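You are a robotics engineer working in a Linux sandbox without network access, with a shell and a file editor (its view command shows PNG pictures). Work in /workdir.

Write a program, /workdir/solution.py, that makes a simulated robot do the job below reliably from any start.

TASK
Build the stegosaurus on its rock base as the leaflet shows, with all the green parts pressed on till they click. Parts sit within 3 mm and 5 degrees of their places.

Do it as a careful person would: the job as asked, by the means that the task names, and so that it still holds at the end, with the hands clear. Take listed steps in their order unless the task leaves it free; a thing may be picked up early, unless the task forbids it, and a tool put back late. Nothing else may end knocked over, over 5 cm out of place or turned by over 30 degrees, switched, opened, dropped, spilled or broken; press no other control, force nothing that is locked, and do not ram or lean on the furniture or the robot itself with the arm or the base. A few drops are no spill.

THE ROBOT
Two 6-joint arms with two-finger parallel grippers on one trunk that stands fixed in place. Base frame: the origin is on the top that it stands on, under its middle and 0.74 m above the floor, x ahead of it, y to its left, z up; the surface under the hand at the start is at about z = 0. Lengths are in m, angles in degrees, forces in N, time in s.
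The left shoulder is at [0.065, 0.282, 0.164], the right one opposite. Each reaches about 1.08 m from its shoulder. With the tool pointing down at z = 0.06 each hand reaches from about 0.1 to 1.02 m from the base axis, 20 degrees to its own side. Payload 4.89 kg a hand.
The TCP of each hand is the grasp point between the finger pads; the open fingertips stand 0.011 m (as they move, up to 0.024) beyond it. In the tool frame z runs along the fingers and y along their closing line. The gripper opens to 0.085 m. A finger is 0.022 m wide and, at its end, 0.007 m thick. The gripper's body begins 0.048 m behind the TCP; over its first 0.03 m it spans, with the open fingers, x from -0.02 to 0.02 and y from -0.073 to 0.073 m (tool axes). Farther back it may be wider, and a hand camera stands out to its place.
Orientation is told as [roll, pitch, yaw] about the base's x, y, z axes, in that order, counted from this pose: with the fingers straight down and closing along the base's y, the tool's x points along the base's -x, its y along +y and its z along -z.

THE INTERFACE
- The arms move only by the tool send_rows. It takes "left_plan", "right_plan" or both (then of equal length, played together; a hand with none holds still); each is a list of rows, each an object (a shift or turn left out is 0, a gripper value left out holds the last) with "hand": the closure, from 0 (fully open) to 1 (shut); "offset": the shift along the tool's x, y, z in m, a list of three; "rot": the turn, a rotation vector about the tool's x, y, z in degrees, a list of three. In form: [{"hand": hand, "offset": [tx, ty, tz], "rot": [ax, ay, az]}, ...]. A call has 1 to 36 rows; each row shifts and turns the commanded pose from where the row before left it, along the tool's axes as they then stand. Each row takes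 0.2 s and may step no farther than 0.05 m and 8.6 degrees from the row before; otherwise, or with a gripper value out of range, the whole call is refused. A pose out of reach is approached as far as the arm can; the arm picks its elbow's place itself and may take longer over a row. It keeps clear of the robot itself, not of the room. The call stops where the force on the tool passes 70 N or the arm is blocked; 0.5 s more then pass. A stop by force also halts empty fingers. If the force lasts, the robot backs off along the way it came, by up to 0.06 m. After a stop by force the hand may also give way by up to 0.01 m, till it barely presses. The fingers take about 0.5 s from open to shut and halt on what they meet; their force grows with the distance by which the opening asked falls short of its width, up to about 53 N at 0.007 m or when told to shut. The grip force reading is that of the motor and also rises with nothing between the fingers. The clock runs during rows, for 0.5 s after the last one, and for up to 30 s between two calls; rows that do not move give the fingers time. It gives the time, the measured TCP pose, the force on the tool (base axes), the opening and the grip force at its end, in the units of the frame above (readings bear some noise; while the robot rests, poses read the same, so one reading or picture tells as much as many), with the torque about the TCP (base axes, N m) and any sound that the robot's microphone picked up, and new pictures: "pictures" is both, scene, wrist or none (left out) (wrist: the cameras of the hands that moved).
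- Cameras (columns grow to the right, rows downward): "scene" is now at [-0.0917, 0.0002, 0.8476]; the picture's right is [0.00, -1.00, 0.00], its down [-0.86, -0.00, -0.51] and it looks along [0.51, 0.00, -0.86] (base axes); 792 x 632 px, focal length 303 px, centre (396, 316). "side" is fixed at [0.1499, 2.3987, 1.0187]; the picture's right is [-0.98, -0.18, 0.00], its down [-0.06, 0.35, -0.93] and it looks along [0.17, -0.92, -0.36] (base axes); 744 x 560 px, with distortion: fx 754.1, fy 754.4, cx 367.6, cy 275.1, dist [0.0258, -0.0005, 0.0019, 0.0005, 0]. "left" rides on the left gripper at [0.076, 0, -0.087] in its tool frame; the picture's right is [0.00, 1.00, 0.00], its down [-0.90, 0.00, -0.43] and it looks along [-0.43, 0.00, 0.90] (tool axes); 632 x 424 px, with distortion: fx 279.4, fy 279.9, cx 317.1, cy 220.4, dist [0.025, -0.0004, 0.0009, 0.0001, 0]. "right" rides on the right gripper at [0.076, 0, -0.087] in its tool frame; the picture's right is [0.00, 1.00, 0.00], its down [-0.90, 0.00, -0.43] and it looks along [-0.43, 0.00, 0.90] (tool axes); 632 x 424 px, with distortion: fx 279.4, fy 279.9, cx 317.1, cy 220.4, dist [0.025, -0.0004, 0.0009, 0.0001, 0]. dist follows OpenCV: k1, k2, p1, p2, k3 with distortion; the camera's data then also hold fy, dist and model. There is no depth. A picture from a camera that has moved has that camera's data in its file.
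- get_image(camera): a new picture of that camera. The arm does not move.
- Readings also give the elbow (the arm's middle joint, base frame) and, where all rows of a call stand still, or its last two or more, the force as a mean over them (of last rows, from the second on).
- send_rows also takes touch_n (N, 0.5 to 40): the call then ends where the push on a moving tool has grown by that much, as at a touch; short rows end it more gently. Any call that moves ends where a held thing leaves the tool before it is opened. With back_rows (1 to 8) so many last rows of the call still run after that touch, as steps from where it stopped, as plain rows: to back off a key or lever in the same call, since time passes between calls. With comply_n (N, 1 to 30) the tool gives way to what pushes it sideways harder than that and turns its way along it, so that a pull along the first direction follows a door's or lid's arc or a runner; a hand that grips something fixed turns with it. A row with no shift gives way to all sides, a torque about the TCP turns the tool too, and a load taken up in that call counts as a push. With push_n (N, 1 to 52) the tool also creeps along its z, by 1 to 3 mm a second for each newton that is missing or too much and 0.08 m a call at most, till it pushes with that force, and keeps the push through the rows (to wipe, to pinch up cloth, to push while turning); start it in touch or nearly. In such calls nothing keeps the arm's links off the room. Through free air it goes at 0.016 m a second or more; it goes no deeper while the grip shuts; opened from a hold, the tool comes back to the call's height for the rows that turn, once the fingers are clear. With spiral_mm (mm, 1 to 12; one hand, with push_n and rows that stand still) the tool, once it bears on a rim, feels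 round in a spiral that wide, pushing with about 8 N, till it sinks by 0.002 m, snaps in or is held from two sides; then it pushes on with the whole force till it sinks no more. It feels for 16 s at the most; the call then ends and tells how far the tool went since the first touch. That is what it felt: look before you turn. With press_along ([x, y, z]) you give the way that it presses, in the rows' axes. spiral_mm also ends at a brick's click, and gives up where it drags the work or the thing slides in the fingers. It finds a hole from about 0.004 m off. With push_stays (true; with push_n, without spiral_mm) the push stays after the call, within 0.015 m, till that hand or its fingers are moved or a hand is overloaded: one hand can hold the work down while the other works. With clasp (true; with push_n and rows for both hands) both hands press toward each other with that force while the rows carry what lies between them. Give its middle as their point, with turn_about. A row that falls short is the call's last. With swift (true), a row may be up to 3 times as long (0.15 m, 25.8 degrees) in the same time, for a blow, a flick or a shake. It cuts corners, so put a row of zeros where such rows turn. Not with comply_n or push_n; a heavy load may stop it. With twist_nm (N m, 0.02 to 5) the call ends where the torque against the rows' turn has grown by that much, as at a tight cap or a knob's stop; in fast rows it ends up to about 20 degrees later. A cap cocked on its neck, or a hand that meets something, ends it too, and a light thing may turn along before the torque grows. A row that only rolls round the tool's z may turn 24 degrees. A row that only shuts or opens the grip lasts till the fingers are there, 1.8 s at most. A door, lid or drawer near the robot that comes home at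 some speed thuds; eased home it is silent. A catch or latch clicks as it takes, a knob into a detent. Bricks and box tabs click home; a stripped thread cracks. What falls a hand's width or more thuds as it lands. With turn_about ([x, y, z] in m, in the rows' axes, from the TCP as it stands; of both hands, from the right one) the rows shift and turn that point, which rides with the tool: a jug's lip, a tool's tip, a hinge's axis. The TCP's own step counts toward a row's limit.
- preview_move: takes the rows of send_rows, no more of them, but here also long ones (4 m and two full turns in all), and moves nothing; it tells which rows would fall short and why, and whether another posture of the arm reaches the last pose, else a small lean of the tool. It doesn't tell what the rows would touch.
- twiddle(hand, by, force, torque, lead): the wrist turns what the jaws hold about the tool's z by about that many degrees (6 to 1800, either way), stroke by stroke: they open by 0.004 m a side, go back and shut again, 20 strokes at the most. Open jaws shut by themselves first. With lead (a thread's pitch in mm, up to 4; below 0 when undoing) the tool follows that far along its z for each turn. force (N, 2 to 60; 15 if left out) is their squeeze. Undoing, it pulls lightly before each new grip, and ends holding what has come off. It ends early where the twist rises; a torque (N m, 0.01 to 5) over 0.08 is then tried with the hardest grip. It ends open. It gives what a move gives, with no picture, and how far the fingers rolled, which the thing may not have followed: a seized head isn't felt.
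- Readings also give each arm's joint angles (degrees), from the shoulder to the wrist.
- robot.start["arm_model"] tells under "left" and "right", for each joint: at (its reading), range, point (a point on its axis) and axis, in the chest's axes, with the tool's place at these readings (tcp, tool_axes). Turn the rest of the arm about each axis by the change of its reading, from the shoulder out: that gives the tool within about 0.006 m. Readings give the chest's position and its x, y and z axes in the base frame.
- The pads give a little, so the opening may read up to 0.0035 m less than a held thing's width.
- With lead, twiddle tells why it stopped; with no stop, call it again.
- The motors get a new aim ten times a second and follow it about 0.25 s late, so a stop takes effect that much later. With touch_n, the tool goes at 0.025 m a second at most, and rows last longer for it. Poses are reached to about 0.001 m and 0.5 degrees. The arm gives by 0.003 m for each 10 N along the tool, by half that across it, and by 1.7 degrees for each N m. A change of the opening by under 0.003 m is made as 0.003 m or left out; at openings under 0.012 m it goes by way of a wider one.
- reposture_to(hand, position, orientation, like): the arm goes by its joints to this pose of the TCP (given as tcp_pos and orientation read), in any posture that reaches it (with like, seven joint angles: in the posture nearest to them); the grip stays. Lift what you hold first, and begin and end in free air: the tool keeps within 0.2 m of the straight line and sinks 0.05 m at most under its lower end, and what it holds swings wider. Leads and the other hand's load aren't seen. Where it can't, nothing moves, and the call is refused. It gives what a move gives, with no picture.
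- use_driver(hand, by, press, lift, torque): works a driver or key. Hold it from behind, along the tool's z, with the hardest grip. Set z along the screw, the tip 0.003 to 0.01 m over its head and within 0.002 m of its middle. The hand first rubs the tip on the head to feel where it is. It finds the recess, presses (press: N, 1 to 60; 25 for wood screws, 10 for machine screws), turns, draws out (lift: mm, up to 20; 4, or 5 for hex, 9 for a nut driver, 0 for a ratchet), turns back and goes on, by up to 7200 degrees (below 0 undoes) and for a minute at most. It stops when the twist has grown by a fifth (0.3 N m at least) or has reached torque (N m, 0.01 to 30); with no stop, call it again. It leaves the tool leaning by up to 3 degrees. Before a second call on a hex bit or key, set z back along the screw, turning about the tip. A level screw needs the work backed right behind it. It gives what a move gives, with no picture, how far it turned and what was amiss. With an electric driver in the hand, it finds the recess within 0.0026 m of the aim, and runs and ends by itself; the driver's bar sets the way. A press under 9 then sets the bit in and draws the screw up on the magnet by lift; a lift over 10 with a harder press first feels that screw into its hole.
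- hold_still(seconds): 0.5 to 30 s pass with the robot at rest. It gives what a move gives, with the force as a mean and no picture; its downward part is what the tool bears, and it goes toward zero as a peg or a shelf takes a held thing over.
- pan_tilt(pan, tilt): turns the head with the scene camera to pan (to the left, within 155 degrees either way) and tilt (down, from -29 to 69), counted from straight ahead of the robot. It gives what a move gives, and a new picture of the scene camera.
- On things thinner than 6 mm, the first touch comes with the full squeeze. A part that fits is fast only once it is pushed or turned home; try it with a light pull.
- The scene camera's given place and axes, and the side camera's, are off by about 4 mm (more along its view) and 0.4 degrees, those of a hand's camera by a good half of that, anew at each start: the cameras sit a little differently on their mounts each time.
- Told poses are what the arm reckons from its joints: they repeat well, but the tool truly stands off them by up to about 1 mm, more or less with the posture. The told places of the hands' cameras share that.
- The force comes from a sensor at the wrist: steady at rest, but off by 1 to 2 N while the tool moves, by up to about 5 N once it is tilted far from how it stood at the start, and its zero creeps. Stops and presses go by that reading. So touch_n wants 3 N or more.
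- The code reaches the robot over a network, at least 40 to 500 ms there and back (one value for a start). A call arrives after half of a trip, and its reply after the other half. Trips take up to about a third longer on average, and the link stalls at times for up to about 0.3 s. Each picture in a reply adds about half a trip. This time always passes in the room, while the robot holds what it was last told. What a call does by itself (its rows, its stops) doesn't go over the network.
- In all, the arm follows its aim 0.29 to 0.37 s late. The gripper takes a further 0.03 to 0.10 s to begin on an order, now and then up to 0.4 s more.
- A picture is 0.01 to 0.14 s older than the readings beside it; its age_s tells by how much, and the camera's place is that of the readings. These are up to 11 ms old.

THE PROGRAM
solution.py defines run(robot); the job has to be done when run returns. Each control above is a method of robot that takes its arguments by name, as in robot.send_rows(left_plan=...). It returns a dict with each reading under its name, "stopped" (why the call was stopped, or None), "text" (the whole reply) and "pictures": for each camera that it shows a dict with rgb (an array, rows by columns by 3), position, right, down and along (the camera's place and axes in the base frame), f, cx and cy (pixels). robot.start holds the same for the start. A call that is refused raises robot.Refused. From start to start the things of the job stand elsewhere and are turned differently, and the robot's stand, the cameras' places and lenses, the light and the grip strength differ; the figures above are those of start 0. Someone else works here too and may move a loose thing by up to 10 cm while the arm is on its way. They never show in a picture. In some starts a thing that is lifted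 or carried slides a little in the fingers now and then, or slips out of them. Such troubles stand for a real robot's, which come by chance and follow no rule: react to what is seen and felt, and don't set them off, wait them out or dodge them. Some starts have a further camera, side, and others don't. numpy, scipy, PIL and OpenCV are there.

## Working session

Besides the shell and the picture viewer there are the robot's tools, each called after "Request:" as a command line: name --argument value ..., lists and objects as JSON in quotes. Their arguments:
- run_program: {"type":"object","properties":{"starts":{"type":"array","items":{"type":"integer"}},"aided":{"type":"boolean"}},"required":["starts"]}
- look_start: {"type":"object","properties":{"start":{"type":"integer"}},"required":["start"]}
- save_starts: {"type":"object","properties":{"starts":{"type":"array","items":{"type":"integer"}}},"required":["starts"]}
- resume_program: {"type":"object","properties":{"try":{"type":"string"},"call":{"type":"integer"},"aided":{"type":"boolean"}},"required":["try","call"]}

Start 0 reads:
time: 0.0
left_tcp_pos: [0.6216, 0.3083, 0.2645]
left_orientation: [0.0, 0.0, 0.0]
left_wrist_force: [0.0, 0.0, 0.0]
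left_ft_torque: [0.0, 0.0, 0.0]
left_opening: 0.0852
left_grasp_force: 0.1
left_joint angles: [-2.3, 9.8, 0.0, 91.5, 101.3, 90.0, -2.3]
left_elbow: [0.132, 0.4161, 0.5829]
right_tcp_pos: [0.5619, -0.2511, 0.3149]
right_orientation: [0.0, 0.0, 0.0]
right_wrist_force: [0.0, 0.0, 0.0]
right_ft_torque: [0.0, 0.0, 0.0]
right_opening: 0.0852
right_grasp_force: 0.0
right_joint angles: [4.0, 2.9, 0.0, 91.7, 94.6, 90.0, 4.0]
right_elbow: [0.0809, -0.412, 0.5881]
chest position: [-0.0, 0.0002, 0.1641]
chest axes: [[1.0, 0.0, 0.0], [0.0, 1.0, 0.0], [0.0, 0.0, 1.0]]
head pan, tilt: [0.2, 59.1]
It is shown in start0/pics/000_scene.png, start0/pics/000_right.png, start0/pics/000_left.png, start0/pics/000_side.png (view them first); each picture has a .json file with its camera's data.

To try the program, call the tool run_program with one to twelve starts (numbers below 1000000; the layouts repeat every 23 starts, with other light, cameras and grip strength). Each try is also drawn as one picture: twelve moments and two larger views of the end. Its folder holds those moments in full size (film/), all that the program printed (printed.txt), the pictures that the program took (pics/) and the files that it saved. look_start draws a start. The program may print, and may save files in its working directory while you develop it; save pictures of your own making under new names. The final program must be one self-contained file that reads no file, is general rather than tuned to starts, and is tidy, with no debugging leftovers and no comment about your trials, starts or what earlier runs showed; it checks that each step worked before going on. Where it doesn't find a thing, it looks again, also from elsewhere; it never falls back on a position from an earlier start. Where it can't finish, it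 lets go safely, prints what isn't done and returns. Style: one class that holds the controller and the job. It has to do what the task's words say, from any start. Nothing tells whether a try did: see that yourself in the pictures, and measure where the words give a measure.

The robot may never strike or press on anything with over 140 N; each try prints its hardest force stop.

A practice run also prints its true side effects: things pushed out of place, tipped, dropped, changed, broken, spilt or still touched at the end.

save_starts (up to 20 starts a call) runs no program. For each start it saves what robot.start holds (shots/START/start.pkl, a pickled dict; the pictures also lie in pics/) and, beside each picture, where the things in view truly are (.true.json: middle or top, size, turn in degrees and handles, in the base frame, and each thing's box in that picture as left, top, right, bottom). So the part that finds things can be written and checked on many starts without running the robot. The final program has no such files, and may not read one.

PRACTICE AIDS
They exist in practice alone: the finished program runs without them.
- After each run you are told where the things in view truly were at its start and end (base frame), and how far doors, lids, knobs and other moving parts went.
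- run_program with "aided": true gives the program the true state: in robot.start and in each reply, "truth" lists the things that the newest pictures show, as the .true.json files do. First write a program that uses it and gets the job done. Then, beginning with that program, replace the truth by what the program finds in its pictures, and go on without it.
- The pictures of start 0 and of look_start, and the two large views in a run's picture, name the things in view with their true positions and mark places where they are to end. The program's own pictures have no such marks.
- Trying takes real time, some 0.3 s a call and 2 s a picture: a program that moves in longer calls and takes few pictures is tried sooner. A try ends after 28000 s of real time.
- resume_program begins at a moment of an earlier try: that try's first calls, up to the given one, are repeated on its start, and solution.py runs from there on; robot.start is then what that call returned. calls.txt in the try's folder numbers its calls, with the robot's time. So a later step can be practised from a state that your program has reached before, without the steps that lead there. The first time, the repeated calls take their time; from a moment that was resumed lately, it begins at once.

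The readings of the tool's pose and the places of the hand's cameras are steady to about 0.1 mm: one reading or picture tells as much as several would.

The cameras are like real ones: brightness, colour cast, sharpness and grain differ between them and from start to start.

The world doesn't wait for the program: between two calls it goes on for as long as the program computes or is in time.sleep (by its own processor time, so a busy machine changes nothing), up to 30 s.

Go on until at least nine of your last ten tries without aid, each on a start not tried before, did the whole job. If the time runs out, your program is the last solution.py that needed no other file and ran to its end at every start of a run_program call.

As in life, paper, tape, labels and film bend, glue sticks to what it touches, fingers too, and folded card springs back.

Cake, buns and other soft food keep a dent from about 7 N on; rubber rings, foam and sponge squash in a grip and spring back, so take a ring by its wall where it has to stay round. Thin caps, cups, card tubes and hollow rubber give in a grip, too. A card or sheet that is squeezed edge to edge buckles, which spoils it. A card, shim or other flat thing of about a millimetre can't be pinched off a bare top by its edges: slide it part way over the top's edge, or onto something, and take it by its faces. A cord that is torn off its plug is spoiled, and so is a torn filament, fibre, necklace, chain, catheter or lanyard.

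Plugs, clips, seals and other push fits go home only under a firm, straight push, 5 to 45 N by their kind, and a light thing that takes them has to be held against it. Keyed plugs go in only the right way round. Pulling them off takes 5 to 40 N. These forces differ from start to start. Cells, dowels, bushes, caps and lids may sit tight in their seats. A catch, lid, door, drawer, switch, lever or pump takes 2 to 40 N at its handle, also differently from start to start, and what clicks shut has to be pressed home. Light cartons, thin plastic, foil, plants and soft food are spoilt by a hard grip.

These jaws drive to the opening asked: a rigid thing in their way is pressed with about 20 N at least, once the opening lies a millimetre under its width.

```bash
cd /workdir; ls -laR . | head -50; for f in start0/pics/*.json; do echo $f; cat $f; echo; done; nproc; free -g; python3 -c "import numpy,scipy,cv2,PIL,sys;print(sys.version,numpy.__version__,scipy.__version__,cv2.__version__,PIL.__version__)"
```

```text
.:
total 16
drwxr-xr-x  4 agent agent 4096 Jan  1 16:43 .
drwxr-xr-x 22 root  root  4096 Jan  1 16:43 ..
drwxr-xr-x  2 agent agent 4096 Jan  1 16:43 pics
drwxr-xr-x  3 agent agent 4096 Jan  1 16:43 start0

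./pics:
total 8
drwxr-xr-x 2 agent agent 4096 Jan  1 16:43 .
drwxr-xr-x 4 agent agent 4096 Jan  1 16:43 ..

./start0:
total 12
drwxr-xr-x 3 agent agent 4096 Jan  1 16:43 .
drwxr-xr-x 4 agent agent 4096 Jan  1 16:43 ..
drwxr-xr-x 2 agent agent 4096 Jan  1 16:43 pics

./start0/pics:
total 2212
drwxr-xr-x 2 agent agent   4096 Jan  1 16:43 .
drwxr-xr-x 3 agent agent   4096 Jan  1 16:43 ..
-rw-r--r-- 1 agent agent    273 Jan  1  1970 000_left.json
-rw-r--r-- 1 agent agent 365953 Jan  1  1970 000_left.png
-rw-r--r-- 1 agent agent    271 Jan  1  1970 000_right.json
-rw-r--r-- 1 agent agent 328024 Jan  1  1970 000_right.png
-rw-r--r-- 1 agent agent    195 Jan  1  1970 000_scene.json
-rw-r--r-- 1 agent agent 870364 Jan  1  1970 000_scene.png
-rw-r--r-- 1 agent agent    276 Jan  1  1970 000_side.json
-rw-r--r-- 1 agent agent 667579 Jan  1  1970 000_side.png
start0/pics/000_left.json
{"position": [0.5467, 0.3086, 0.351], "right": [-0.0001, 1.0, -0.0008], "down": [0.9029, 0.0004, 0.4298], "along": [0.4298, -0.0007, -0.9029], "f": 279.4, "cx": 317.1, "cy": 220.4, "fy": 279.9, "dist": [0.025, -0.0004, 0.0009, 0.0001, 0], "model": "radial", "age_s": 0.045}
start0/pics/000_right.json
{"position": [0.4853, -0.2518, 0.402], "right": [0.0003, 1.0, -0.0002], "down": [0.903, -0.0002, 0.4297], "along": [0.4297, -0.0004, -0.903], "f": 279.4, "cx": 317.1, "cy": 220.4, "fy": 279.9, "dist": [0.025, -0.0004, 0.0009, 0.0001, 0], "model": "radial", "age_s": 0.03}
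start0/pics/000_scene.json
{"position": [-0.0917, 0.0002, 0.8476], "right": [0.004, -1.0, 0.0], "down": [-0.8577, -0.0034, -0.5141], "along": [0.5141, 0.0021, -0.8577], "f": 302.6, "cx": 396.0, "cy": 316.0, "age_s": 0.014}
start0/pics/000_side.json
{"position": [0.1499, 2.3987, 1.0187], "right": [-0.9836, -0.1806, 0.0], "down": [-0.0643, 0.3505, -0.9343], "along": [0.1687, -0.919, -0.3564], "f": 754.1, "cx": 367.6, "cy": 275.1, "fy": 754.4, "dist": [0.0258, -0.0005, 0.0019, 0.0005, 0], "model": "radial", "age_s": 0.099}
2
               total        used        free      shared  buff/cache   available
Mem:               3           0           3           0           0           3
Swap:              0           0           0
3.13.15 (main, Aug  5 2026, 12:25:43) [GCC 15.3.0] 2.3.5 1.16.1 4.12.0 12.3.0
```

View /workdir/start0/pics/000_scene.png

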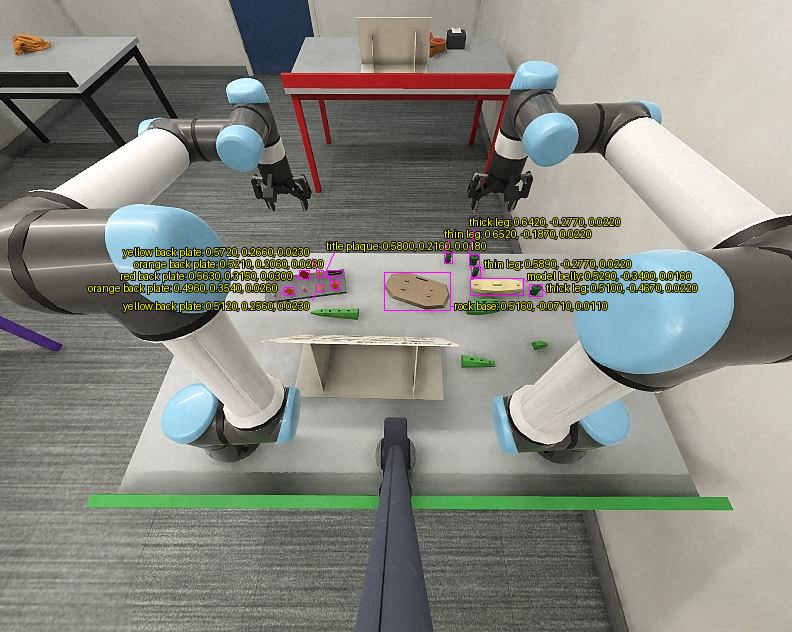

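View /workdir/start0/pics/000_right.png

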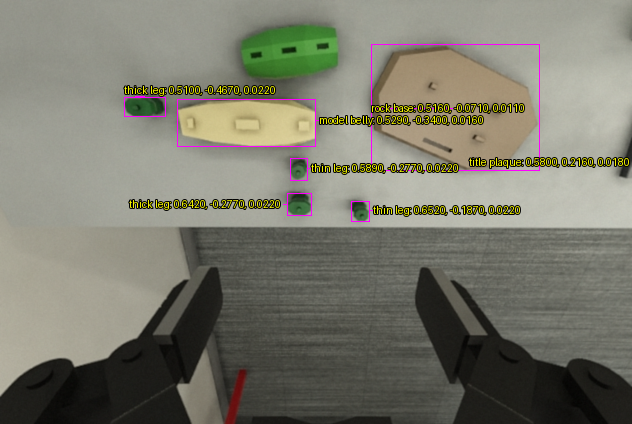

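View /workdir/start0/pics/000_left.png

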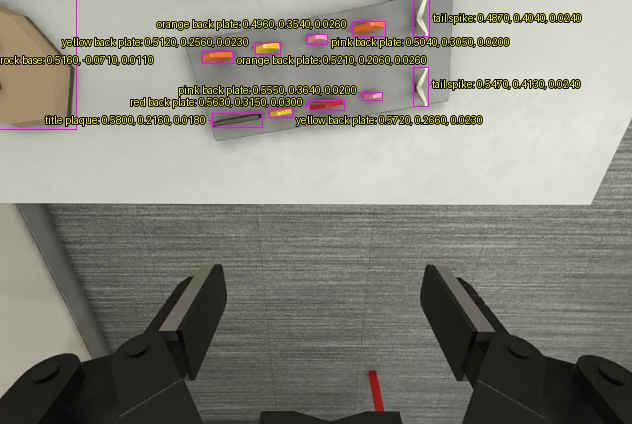

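View /workdir/start0/pics/000_side.png

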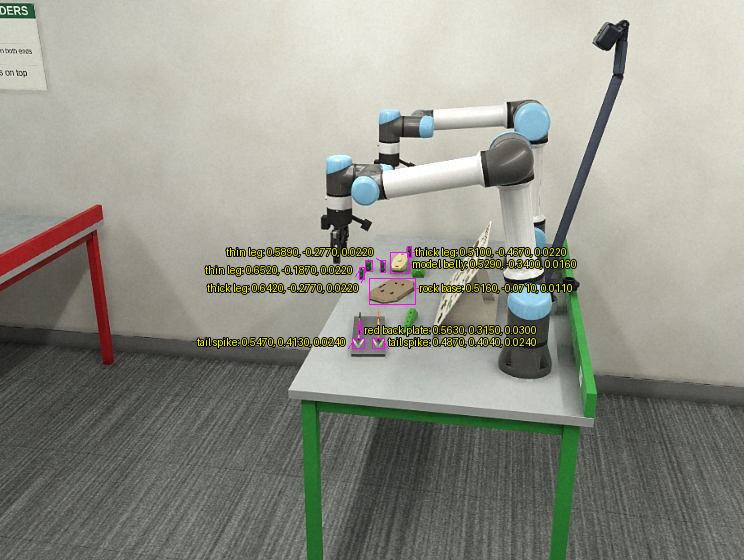

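Request:
save_starts --starts '[0,1,2,3,4,5,6,7,8,9,10,11,12,13,14,15,16,17,18,19]'

```text
shots/0: start.pkl, pics/000_scene.true.json, pics/000_right.true.json, pics/000_left.true.json, pics/000_side.true.json
shots/1: start.pkl, pics/000_scene.true.json, pics/000_right.true.json, pics/000_left.true.json, pics/000_side.true.json
shots/2: start.pkl, pics/000_scene.true.json, pics/000_right.true.json, pics/000_left.true.json, pics/000_side.true.json
shots/3: start.pkl, pics/000_scene.true.json, pics/000_right.true.json, pics/000_left.true.json, pics/000_side.true.json
shots/4: start.pkl, pics/000_scene.true.json, pics/000_right.true.json, pics/000_left.true.json, pics/000_side.true.json
shots/5: start.pkl, pics/000_scene.true.json, pics/000_right.true.json, pics/000_left.true.json, pics/000_side.true.json
shots/6: start.pkl, pics/000_scene.true.json, pics/000_right.true.json, pics/000_left.true.json, pics/000_side.true.json
shots/7: start.pkl, pics/000_scene.true.json, pics/000_right.true.json, pics/000_left.true.json, pics/000_side.true.json
shots/8: start.pkl, pics/000_scene.true.json, pics/000_right.true.json, pics/000_left.true.json, pics/000_side.true.json
shots/9: start.pkl, pics/000_scene.true.json, pics/000_right.true.json, pics/000_left.true.json, pics/000_side.true.json
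shots/10: start.pkl, pics/000_scene.true.json, pics/000_right.true.json, pics/000_left.true.json, pics/000_side.true.json
shots/11: start.pkl, pics/000_scene.true.json, pics/000_right.true.json, pics/000_left.true.json, pics/000_side.true.json
shots/12: start.pkl, pics/000_scene.true.json, pics/000_right.true.json, pics/000_left.true.json, pics/000_side.true.json
shots/13: start.pkl, pics/000_scene.true.json, pics/000_right.true.json, pics/000_left.true.json, pics/000_side.true.json
shots/14: start.pkl, pics/000_scene.true.json, pics/000_right.true.json, pics/000_left.true.json, pics/000_side.true.json
shots/15: start.pkl, pics/000_scene.true.json, pics/000_right.true.json, pics/000_left.true.json, pics/000_side.true.json
shots/16: start.pkl, pics/000_scene.true.json, pics/000_right.true.json, pics/000_left.true.json, pics/000_side.true.json
shots/17: start.pkl, pics/000_scene.true.json, pics/000_right.true.json, pics/000_left.true.json, pics/000_side.true.json
shots/18: start.pkl, pics/000_scene.true.json, pics/000_right.true.json, pics/000_left.true.json, pics/000_side.true.json
shots/19: start.pkl, pics/000_scene.true.json, pics/000_right.true.json, pics/000_left.true.json, pics/000_side.true.json
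```

```bash
cd /workdir; ls shots shots/0 shots/0/pics; cat shots/0/pics/*scene*.true.json; pip list 2>/dev/null
```

```text
shots:
0
1
10
11
12
13
14
15
16
17
18
19
2
3
4
5
6
7
8
9

shots/0:
pics
start.pkl

shots/0/pics:
000_left.json
000_left.png
000_left.true.json
000_right.json
000_right.png
000_right.true.json
000_scene.json
000_scene.png
000_scene.true.json
000_side.json
000_side.png
000_side.true.json
{"time_s": 0.0, "things": [{"name": "rock base", "centre": [0.516, -0.071, 0.011], "size": [0.222, 0.12, 0.021], "yaw": 69.0, "tilt": 0, "foot_top_z": [0.0, 0.021], "box": [384, 272, 450, 310]}, {"name": "model belly", "centre": [0.529, -0.34, 0.016], "size": [0.172, 0.058, 0.031], "yaw": 89.0, "tilt": 0, "foot_top_z": [0.0, 0.031], "box": [470, 278, 523, 295]}, {"name": "red back plate", "centre": [0.563, 0.315, 0.03], "size": [0.036, 0.005, 0.049], "yaw": 100.0, "tilt": 0, "foot_top_z": [0.005, 0.054], "box": [299, 270, 309, 279]}, {"name": "orange back plate", "centre": [0.521, 0.206, 0.026], "size": [0.03, 0.005, 0.042], "yaw": 100.0, "tilt": 0, "foot_top_z": [0.005, 0.047], "box": [330, 281, 339, 289]}, {"name": "orange back plate", "centre": [0.496, 0.354, 0.026], "size": [0.03, 0.005, 0.042], "yaw": 100.0, "tilt": 0, "foot_top_z": [0.005, 0.047], "box": [284, 287, 294, 295]}, {"name": "yellow back plate", "centre": [0.572, 0.266, 0.023], "size": [0.024, 0.005, 0.035], "yaw": 100.0, "tilt": 0, "foot_top_z": [0.005, 0.04], "box": [316, 270, 323, 277]}, {"name": "pink back plate", "centre": [0.504, 0.305, 0.02], "size": [0.019, 0.005, 0.03], "yaw": 100.0, "tilt": 0, "foot_top_z": [0.005, 0.035]}, {"name": "yellow back plate", "centre": [0.512, 0.256, 0.023], "size": [0.024, 0.005, 0.035], "yaw": 100.0, "tilt": 0, "foot_top_z": [0.005, 0.04], "box": [316, 285, 323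, 291]}, {"name": "pink back plate", "centre": [0.555, 0.364, 0.02], "size": [0.019, 0.005, 0.03], "yaw": 100.0, "tilt": 0, "foot_top_z": [0.005, 0.035]}, {"name": "tail spike", "centre": [0.487, 0.404, 0.024], "size": [0.005, 0.034, 0.037], "yaw": 100.0, "tilt": 0, "foot_top_z": [0.005, 0.042]}, {"name": "tail spike", "centre": [0.547, 0.413, 0.024], "size": [0.005, 0.034, 0.037], "yaw": 100.0, "tilt": 0, "foot_top_z": [0.005, 0.042]}, {"name": "title plaque", "centre": [0.58, 0.216, 0.018], "size": [0.052, 0.005, 0.025], "yaw": 100.0, "tilt": 0, "foot_top_z": [0.005, 0.03], "box": [326, 270, 342, 276]}, {"name": "thin leg", "centre": [0.652, -0.187, 0.022], "size": [0.022, 0.017, 0.043], "yaw": 89.0, "tilt": 0, "foot_top_z": [0.0, 0.043], "box": [444, 252, 452, 263]}, {"name": "thin leg", "centre": [0.589, -0.277, 0.022], "size": [0.022, 0.017, 0.043], "yaw": 115.0, "tilt": 0, "foot_top_z": [0.0, 0.043], "box": [471, 266, 480, 277]}, {"name": "thick leg", "centre": [0.642, -0.277, 0.022], "size": [0.034, 0.02, 0.043], "yaw": 88.0, "tilt": 0, "foot_top_z": [0.0, 0.043], "box": [469, 254, 479, 266]}, {"name": "thick leg", "centre": [0.51, -0.467, 0.022], "size": [0.034, 0.02, 0.043], "yaw": 90.0, "tilt": 0, "foot_top_z": [0.0, 0.043], "box": [529, 284, 542, 296]}]}
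```

Request:
save_starts --starts '[20,21,22,23,24]'

```text
shots/20: start.pkl, pics/000_scene.true.json, pics/000_right.true.json, pics/000_left.true.json, pics/000_side.true.json
shots/21: start.pkl, pics/000_scene.true.json, pics/000_right.true.json, pics/000_left.true.json, pics/000_side.true.json
shots/22: start.pkl, pics/000_scene.true.json, pics/000_right.true.json, pics/000_left.true.json, pics/000_side.true.json
shots/23: start.pkl, pics/000_scene.true.json, pics/000_right.true.json, pics/000_left.true.json, pics/000_side.true.json
shots/24: start.pkl, pics/000_scene.true.json, pics/000_right.true.json, pics/000_left.true.json, pics/000_side.true.json
```

```bash
cd /workdir; python3 -c "
import pickle,json
s=pickle.load(open('shots/0/start.pkl','rb'))
for k,v in s.items():
    if k=='pictures':
        for c,p in v.items(): print(c,{a:(b if a!='rgb' else b.shape) for a,b in p.items()})
    else: print(k,repr(v))
for c in ['right','left','side']:
    print(c)
    for t in json.load(open('shots/0/pics/000_%s.true.json'%c))['things']: print(t)
"
python3 - <<'E'
import cv2,numpy as np
ims=[]
for i in range(12):
    im=cv2.imread(f'/workdir/shots/{i}/pics/000_scene.png')
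    print(im.shape)
    h,w=im.shape[:2]
    c=im[h//2-130:h//2+130,w//2-220:w//2+220]
    c=cv2.resize(c,None,fx=1.4,fy=1.4)
    cv2.putText(c,str(i),(5,25),0,1,(0,0,255),2)
    ims.append(c)
cv2.imwrite('/tmp/m.png',np.vstack([np.hstack(ims[i:i+3]) for i in range(0,12,3)]))
E
```

```text
stopped None
text 'time: 0.0\nleft_tcp_pos: [0.6216, 0.3083, 0.2645]\nleft_orientation: [0.0, 0.0, 0.0]\nleft_wrist_force: [0.0, 0.0, 0.0]\nleft_ft_torque: [0.0, 0.0, 0.0]\nleft_opening: 0.0852\nleft_grasp_force: 0.1\nleft_joint angles: [-2.3, 9.8, 0.0, 91.5, 101.3, 90.0, -2.3]\nleft_elbow: [0.132, 0.4161, 0.5829]\nright_tcp_pos: [0.5619, -0.2511, 0.3149]\nright_orientation: [0.0, 0.0, 0.0]\nright_wrist_force: [0.0, 0.0, 0.0]\nright_ft_torque: [0.0, 0.0, 0.0]\nright_opening: 0.0852\nright_grasp_force: 0.0\nright_joint angles: [4.0, 2.9, 0.0, 91.7, 94.6, 90.0, 4.0]\nright_elbow: [0.0809, -0.412, 0.5881]\nchest position: [-0.0, 0.0002, 0.1641]\nchest axes: [[1.0, 0.0, 0.0], [0.0, 1.0, 0.0], [0.0, 0.0, 1.0]]\nhead pan, tilt: [0.2, 59.1]'
time 0.0
left_tcp_pos [0.6216, 0.3083, 0.2645]
left_orientation [0.0, 0.0, 0.0]
left_wrist_force [0.0, 0.0, 0.0]
left_ft_torque [0.0, 0.0, 0.0]
left_opening 0.0852
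left_grasp_force 0.1
left_joint angles [-2.3, 9.8, 0.0, 91.5, 101.3, 90.0, -2.3]
left_elbow [0.132, 0.4161, 0.5829]
right_tcp_pos [0.5619, -0.2511, 0.3149]
right_orientation [0.0, 0.0, 0.0]
right_wrist_force [0.0, 0.0, 0.0]
right_ft_torque [0.0, 0.0, 0.0]
right_opening 0.0852
right_grasp_force 0.0
right_joint angles [4.0, 2.9, 0.0, 91.7, 94.6, 90.0, 4.0]
right_elbow [0.0809, -0.412, 0.5881]
chest position [-0.0, 0.0002, 0.1641]
chest axes [[1.0, 0.0, 0.0], [0.0, 1.0, 0.0], [0.0, 0.0, 1.0]]
head pan, tilt [0.2, 59.1]
scene {'position': array([-9.170e-02,  2.000e-04,  8.476e-01]), 'right': array([ 0.004, -1.   ,  0.   ]), 'down': array([-0.8577, -0.0034, -0.5141]), 'along': array([ 0.5141,  0.0021, -0.8577]), 'f': 302.6, 'cx': 396.0, 'cy': 316.0, 'age_s': 0.014, 'rgb': (632, 792, 3)}
right {'position': array([ 0.4853, -0.2518,  0.402 ]), 'right': array([ 3.e-04,  1.e+00, -2.e-04]), 'down': array([ 9.030e-01, -2.000e-04,  4.297e-01]), 'along': array([ 4.297e-01, -4.000e-04, -9.030e-01]), 'f': 279.4, 'cx': 317.1, 'cy': 220.4, 'fy': 279.9, 'dist': array([ 0.025 , -0.0004,  0.0009,  0.0001,  0.    ]), 'model': 'radial', 'age_s': 0.03, 'rgb': (424, 632, 3)}
left {'position': array([0.5467, 0.3086, 0.351 ]), 'right': array([-1.e-04,  1.e+00, -8.e-04]), 'down': array([9.029e-01, 4.000e-04, 4.298e-01]), 'along': array([ 4.298e-01, -7.000e-04, -9.029e-01]), 'f': 279.4, 'cx': 317.1, 'cy': 220.4, 'fy': 279.9, 'dist': array([ 0.025 , -0.0004,  0.0009,  0.0001,  0.    ]), 'model': 'radial', 'age_s': 0.045, 'rgb': (424, 632, 3)}
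side {'position': array([0.1499, 2.3987, 1.0187]), 'right': array([-0.9836, -0.1806,  0.    ]), 'down': array([-0.0643,  0.3505, -0.9343]), 'along': array([ 0.1687, -0.919 , -0.3564]), 'f': 754.1, 'cx': 367.6, 'cy': 275.1, 'fy': 754.4, 'dist': array([ 0.0258, -0.0005,  0.0019,  0.0005,  0.    ]), 'model': 'radial', 'age_s': 0.099, 'rgb': (560, 744, 3)}
arm_model {'left': {'at': [-2.3, 9.77, 0.0, 91.48, 101.27, 89.99, -2.28], 'range': [[-170.0, 170.0], [-95.0, 112.0], [0.0, 0.0], [2.0, 164.0], [-66.0, 273.0], [-170.0, 170.0], [-175.0, 175.0]], 'point': [[0.06, 0.42, 0.0], [0.0655, 0.2821, 0.0], [0.0655, 0.2821, 0.0], [0.1323, 0.4159, 0.4189], [0.5165, 0.4313, 0.3424], [0.5216, 0.3044, 0.3424], [0.6215, 0.3084, 0.2425]], 'axis': [[0.0, 0.0, -1.0], [-0.0402, 0.9992, 0.0], [0.0, 0.0, 0.0], [-0.0402, 0.9992, 0.0], [0.0402, -0.9992, 0.0], [0.9992, 0.0402, 0.0004], [-0.0004, 0.0002, 1.0]], 'slides': [False, False, False, False, False, False, False], 'tcp': [0.6216, 0.3084, 0.1004], 'tool_axes': [[-1.0, -0.0005, -0.0004], [-0.0005, 1.0, -0.0002], [0.0004, -0.0002, -1.0]]}, 'right': {'at': [3.96, 2.89, 0.0, 91.71, 94.63, 89.99, 3.95], 'range': [[-170.0, 170.0], [-95.0, 112.0], [0.0, 0.0], [2.0, 164.0], [-66.0, 273.0], [-170.0, 170.0], [-175.0, 175.0]], 'point': [[0.06, -0.42, 0.0], [0.0505, -0.2823, 0.0], [0.0505, -0.2823, 0.0], [0.0809, -0.4115, 0.4245], [0.4707, -0.3845, 0.393], [0.462, -0.2578, 0.393], [0.5617, -0.2509, 0.293]], 'axis': [[0.0, 0.0, 1.0], [-0.0691, 0.9976, 0.0], [0.0, 0.0, 0.0], [-0.0691, 0.9976, 0.0], [0.0691, -0.9976, 0.0], [-0.9976, -0.0691, -0.0003], [0.0003, 0.0002, -1.0]], 'slides': [False, False, False, False, False, False, False], 'tcp': [0.5618, -0.2509, 0.151], 'tool_axes': [[-1.0, -0.0001, -0.0003], [-0.0001, 1.0, 0.0002], [0.0003, 0.0002, -1.0]]}}
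right
{'name': 'rock base', 'centre': [0.516, -0.071, 0.011], 'size': [0.222, 0.12, 0.021], 'yaw': 69.0, 'tilt': 0, 'foot_top_z': [0.0, 0.021], 'box': [371, 44, 539, 170]}
{'name': 'model belly', 'centre': [0.529, -0.34, 0.016], 'size': [0.172, 0.058, 0.031], 'yaw': 89.0, 'tilt': 0, 'foot_top_z': [0.0, 0.031], 'box': [177, 99, 315, 146]}
{'name': 'red back plate', 'centre': [0.563, 0.315, 0.03], 'size': [0.036, 0.005, 0.049], 'yaw': 100.0, 'tilt': 0, 'foot_top_z': [0.005, 0.054]}
{'name': 'orange back plate', 'centre': [0.521, 0.206, 0.026], 'size': [0.03, 0.005, 0.042], 'yaw': 100.0, 'tilt': 0, 'foot_top_z': [0.005, 0.047]}
{'name': 'orange back plate', 'centre': [0.496, 0.354, 0.026], 'size': [0.03, 0.005, 0.042], 'yaw': 100.0, 'tilt': 0, 'foot_top_z': [0.005, 0.047]}
{'name': 'yellow back plate', 'centre': [0.572, 0.266, 0.023], 'size': [0.024, 0.005, 0.035], 'yaw': 100.0, 'tilt': 0, 'foot_top_z': [0.005, 0.04]}
{'name': 'pink back plate', 'centre': [0.504, 0.305, 0.02], 'size': [0.019, 0.005, 0.03], 'yaw': 100.0, 'tilt': 0, 'foot_top_z': [0.005, 0.035]}
{'name': 'yellow back plate', 'centre': [0.512, 0.256, 0.023], 'size': [0.024, 0.005, 0.035], 'yaw': 100.0, 'tilt': 0, 'foot_top_z': [0.005, 0.04]}
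{'name': 'pink back plate', 'centre': [0.555, 0.364, 0.02], 'size': [0.019, 0.005, 0.03], 'yaw': 100.0, 'tilt': 0, 'foot_top_z': [0.005, 0.035]}
{'name': 'tail spike', 'centre': [0.487, 0.404, 0.024], 'size': [0.005, 0.034, 0.037], 'yaw': 100.0, 'tilt': 0, 'foot_top_z': [0.005, 0.042]}
{'name': 'tail spike', 'centre': [0.547, 0.413, 0.024], 'size': [0.005, 0.034, 0.037], 'yaw': 100.0, 'tilt': 0, 'foot_top_z': [0.005, 0.042]}
{'name': 'title plaque', 'centre': [0.58, 0.216, 0.018], 'size': [0.052, 0.005, 0.025], 'yaw': 100.0, 'tilt': 0, 'foot_top_z': [0.005, 0.03], 'box': [640, 159, 654, 169]}
{'name': 'thin leg', 'centre': [0.652, -0.187, 0.022], 'size': [0.022, 0.017, 0.043], 'yaw': 89.0, 'tilt': 0, 'foot_top_z': [0.0, 0.043], 'box': [351, 201, 369, 221]}
{'name': 'thin leg', 'centre': [0.589, -0.277, 0.022], 'size': [0.022, 0.017, 0.043], 'yaw': 115.0, 'tilt': 0, 'foot_top_z': [0.0, 0.043], 'box': [290, 158, 307, 180]}
{'name': 'thick leg', 'centre': [0.642, -0.277, 0.022], 'size': [0.034, 0.02, 0.043], 'yaw': 88.0, 'tilt': 0, 'foot_top_z': [0.0, 0.043], 'box': [287, 193, 311, 215]}
{'name': 'thick leg', 'centre': [0.51, -0.467, 0.022], 'size': [0.034, 0.02, 0.043], 'yaw': 90.0, 'tilt': 0, 'foot_top_z': [0.0, 0.043], 'box': [124, 97, 165, 116]}
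left
{'name': 'rock base', 'centre': [0.516, -0.071, 0.011], 'size': [0.222, 0.12, 0.021], 'yaw': 69.0, 'tilt': 0, 'foot_top_z': [0.0, 0.021], 'box': [-24, -6, 76, 129]}
{'name': 'model belly', 'centre': [0.529, -0.34, 0.016], 'size': [0.172, 0.058, 0.031], 'yaw': 89.0, 'tilt': 0, 'foot_top_z': [0.0, 0.031]}
{'name': 'red back plate', 'centre': [0.563, 0.315, 0.03], 'size': [0.036, 0.005, 0.049], 'yaw': 100.0, 'tilt': 0, 'foot_top_z': [0.005, 0.054], 'box': [309, 100, 344, 110]}
{'name': 'orange back plate', 'centre': [0.521, 0.206, 0.026], 'size': [0.03, 0.005, 0.042], 'yaw': 100.0, 'tilt': 0, 'foot_top_z': [0.005, 0.047], 'box': [202, 51, 233, 63]}
{'name': 'orange back plate', 'centre': [0.496, 0.354, 0.026], 'size': [0.03, 0.005, 0.042], 'yaw': 100.0, 'tilt': 0, 'foot_top_z': [0.005, 0.047], 'box': [353, 21, 385, 36]}
{'name': 'yellow back plate', 'centre': [0.572, 0.266, 0.023], 'size': [0.024, 0.005, 0.035], 'yaw': 100.0, 'tilt': 0, 'foot_top_z': [0.005, 0.04], 'box': [269, 108, 292, 117]}
{'name': 'pink back plate', 'centre': [0.504, 0.305, 0.02], 'size': [0.019, 0.005, 0.03], 'yaw': 100.0, 'tilt': 0, 'foot_top_z': [0.005, 0.035], 'box': [307, 34, 327, 44]}
{'name': 'yellow back plate', 'centre': [0.512, 0.256, 0.023], 'size': [0.024, 0.005, 0.035], 'yaw': 100.0, 'tilt': 0, 'foot_top_z': [0.005, 0.04], 'box': [255, 42, 280, 54]}
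{'name': 'pink back plate', 'centre': [0.555, 0.364, 0.02], 'size': [0.019, 0.005, 0.03], 'yaw': 100.0, 'tilt': 0, 'foot_top_z': [0.005, 0.035], 'box': [363, 92, 382, 100]}
{'name': 'tail spike', 'centre': [0.487, 0.404, 0.024], 'size': [0.005, 0.034, 0.037], 'yaw': 100.0, 'tilt': 0, 'foot_top_z': [0.005, 0.042], 'box': [413, -1, 429, 36]}
{'name': 'tail spike', 'centre': [0.547, 0.413, 0.024], 'size': [0.005, 0.034, 0.037], 'yaw': 100.0, 'tilt': 0, 'foot_top_z': [0.005, 0.042], 'box': [413, 67, 428, 106]}
{'name': 'title plaque', 'centre': [0.58, 0.216, 0.018], 'size': [0.052, 0.005, 0.025], 'yaw': 100.0, 'tilt': 0, 'foot_top_z': [0.005, 0.03], 'box': [212, 113, 262, 127]}
{'name': 'thin leg', 'centre': [0.652, -0.187, 0.022], 'size': [0.022, 0.017, 0.043], 'yaw': 89.0, 'tilt': 0, 'foot_top_z': [0.0, 0.043]}
{'name': 'thin leg', 'centre': [0.589, -0.277, 0.022], 'size': [0.022, 0.017, 0.043], 'yaw': 115.0, 'tilt': 0, 'foot_top_z': [0.0, 0.043]}
{'name': 'thick leg', 'centre': [0.642, -0.277, 0.022], 'size': [0.034, 0.02, 0.043], 'yaw': 88.0, 'tilt': 0, 'foot_top_z': [0.0, 0.043]}
{'name': 'thick leg', 'centre': [0.51, -0.467, 0.022], 'size': [0.034, 0.02, 0.043], 'yaw': 90.0, 'tilt': 0, 'foot_top_z': [0.0, 0.043]}
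side
{'name': 'rock base', 'centre': [0.516, -0.071, 0.011], 'size': [0.222, 0.12, 0.021], 'yaw': 69.0, 'tilt': 0, 'foot_top_z': [0.0, 0.021], 'box': [369, 278, 415, 304]}
{'name': 'model belly', 'centre': [0.529, -0.34, 0.016], 'size': [0.172, 0.058, 0.031], 'yaw': 89.0, 'tilt': 0, 'foot_top_z': [0.0, 0.031], 'box': [390, 252, 408, 273]}
{'name': 'red back plate', 'centre': [0.563, 0.315, 0.03], 'size': [0.036, 0.005, 0.049], 'yaw': 100.0, 'tilt': 0, 'foot_top_z': [0.005, 0.054], 'box': [358, 321, 360, 334]}
{'name': 'orange back plate', 'centre': [0.521, 0.206, 0.026], 'size': [0.03, 0.005, 0.042], 'yaw': 100.0, 'tilt': 0, 'foot_top_z': [0.005, 0.047]}
{'name': 'orange back plate', 'centre': [0.496, 0.354, 0.026], 'size': [0.03, 0.005, 0.042], 'yaw': 100.0, 'tilt': 0, 'foot_top_z': [0.005, 0.047]}
{'name': 'yellow back plate', 'centre': [0.572, 0.266, 0.023], 'size': [0.024, 0.005, 0.035], 'yaw': 100.0, 'tilt': 0, 'foot_top_z': [0.005, 0.04]}
{'name': 'pink back plate', 'centre': [0.504, 0.305, 0.02], 'size': [0.019, 0.005, 0.03], 'yaw': 100.0, 'tilt': 0, 'foot_top_z': [0.005, 0.035]}
{'name': 'yellow back plate', 'centre': [0.512, 0.256, 0.023], 'size': [0.024, 0.005, 0.035], 'yaw': 100.0, 'tilt': 0, 'foot_top_z': [0.005, 0.04]}
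{'name': 'pink back plate', 'centre': [0.555, 0.364, 0.02], 'size': [0.019, 0.005, 0.03], 'yaw': 100.0, 'tilt': 0, 'foot_top_z': [0.005, 0.035]}
{'name': 'tail spike', 'centre': [0.487, 0.404, 0.024], 'size': [0.005, 0.034, 0.037], 'yaw': 100.0, 'tilt': 0, 'foot_top_z': [0.005, 0.042], 'box': [372, 338, 384, 348]}
{'name': 'tail spike', 'centre': [0.547, 0.413, 0.024], 'size': [0.005, 0.034, 0.037], 'yaw': 100.0, 'tilt': 0, 'foot_top_z': [0.005, 0.042], 'box': [352, 338, 364, 348]}
{'name': 'title plaque', 'centre': [0.58, 0.216, 0.018], 'size': [0.052, 0.005, 0.025], 'yaw': 100.0, 'tilt': 0, 'foot_top_z': [0.005, 0.03]}
{'name': 'thin leg', 'centre': [0.652, -0.187, 0.022], 'size': [0.022, 0.017, 0.043], 'yaw': 89.0, 'tilt': 0, 'foot_top_z': [0.0, 0.043], 'box': [359, 267, 364, 279]}
{'name': 'thin leg', 'centre': [0.589, -0.277, 0.022], 'size': [0.022, 0.017, 0.043], 'yaw': 115.0, 'tilt': 0, 'foot_top_z': [0.0, 0.043], 'box': [380, 260, 385, 272]}
{'name': 'thick leg', 'centre': [0.642, -0.277, 0.022], 'size': [0.034, 0.02, 0.043], 'yaw': 88.0, 'tilt': 0, 'foot_top_z': [0.0, 0.043], 'box': [365, 260, 372, 271]}
{'name': 'thick leg', 'centre': [0.51, -0.467, 0.022], 'size': [0.034, 0.02, 0.043], 'yaw': 90.0, 'tilt': 0, 'foot_top_z': [0.0, 0.043], 'box': [407, 246, 411, 257]}
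(632, 792, 3)
(632, 792, 3)
(632, 792, 3)
(632, 792, 3)
(632, 792, 3)
(632, 792, 3)
(632, 792, 3)
(632, 792, 3)
(632, 792, 3)
(632, 792, 3)
(632, 792, 3)
(632, 792, 3)
```

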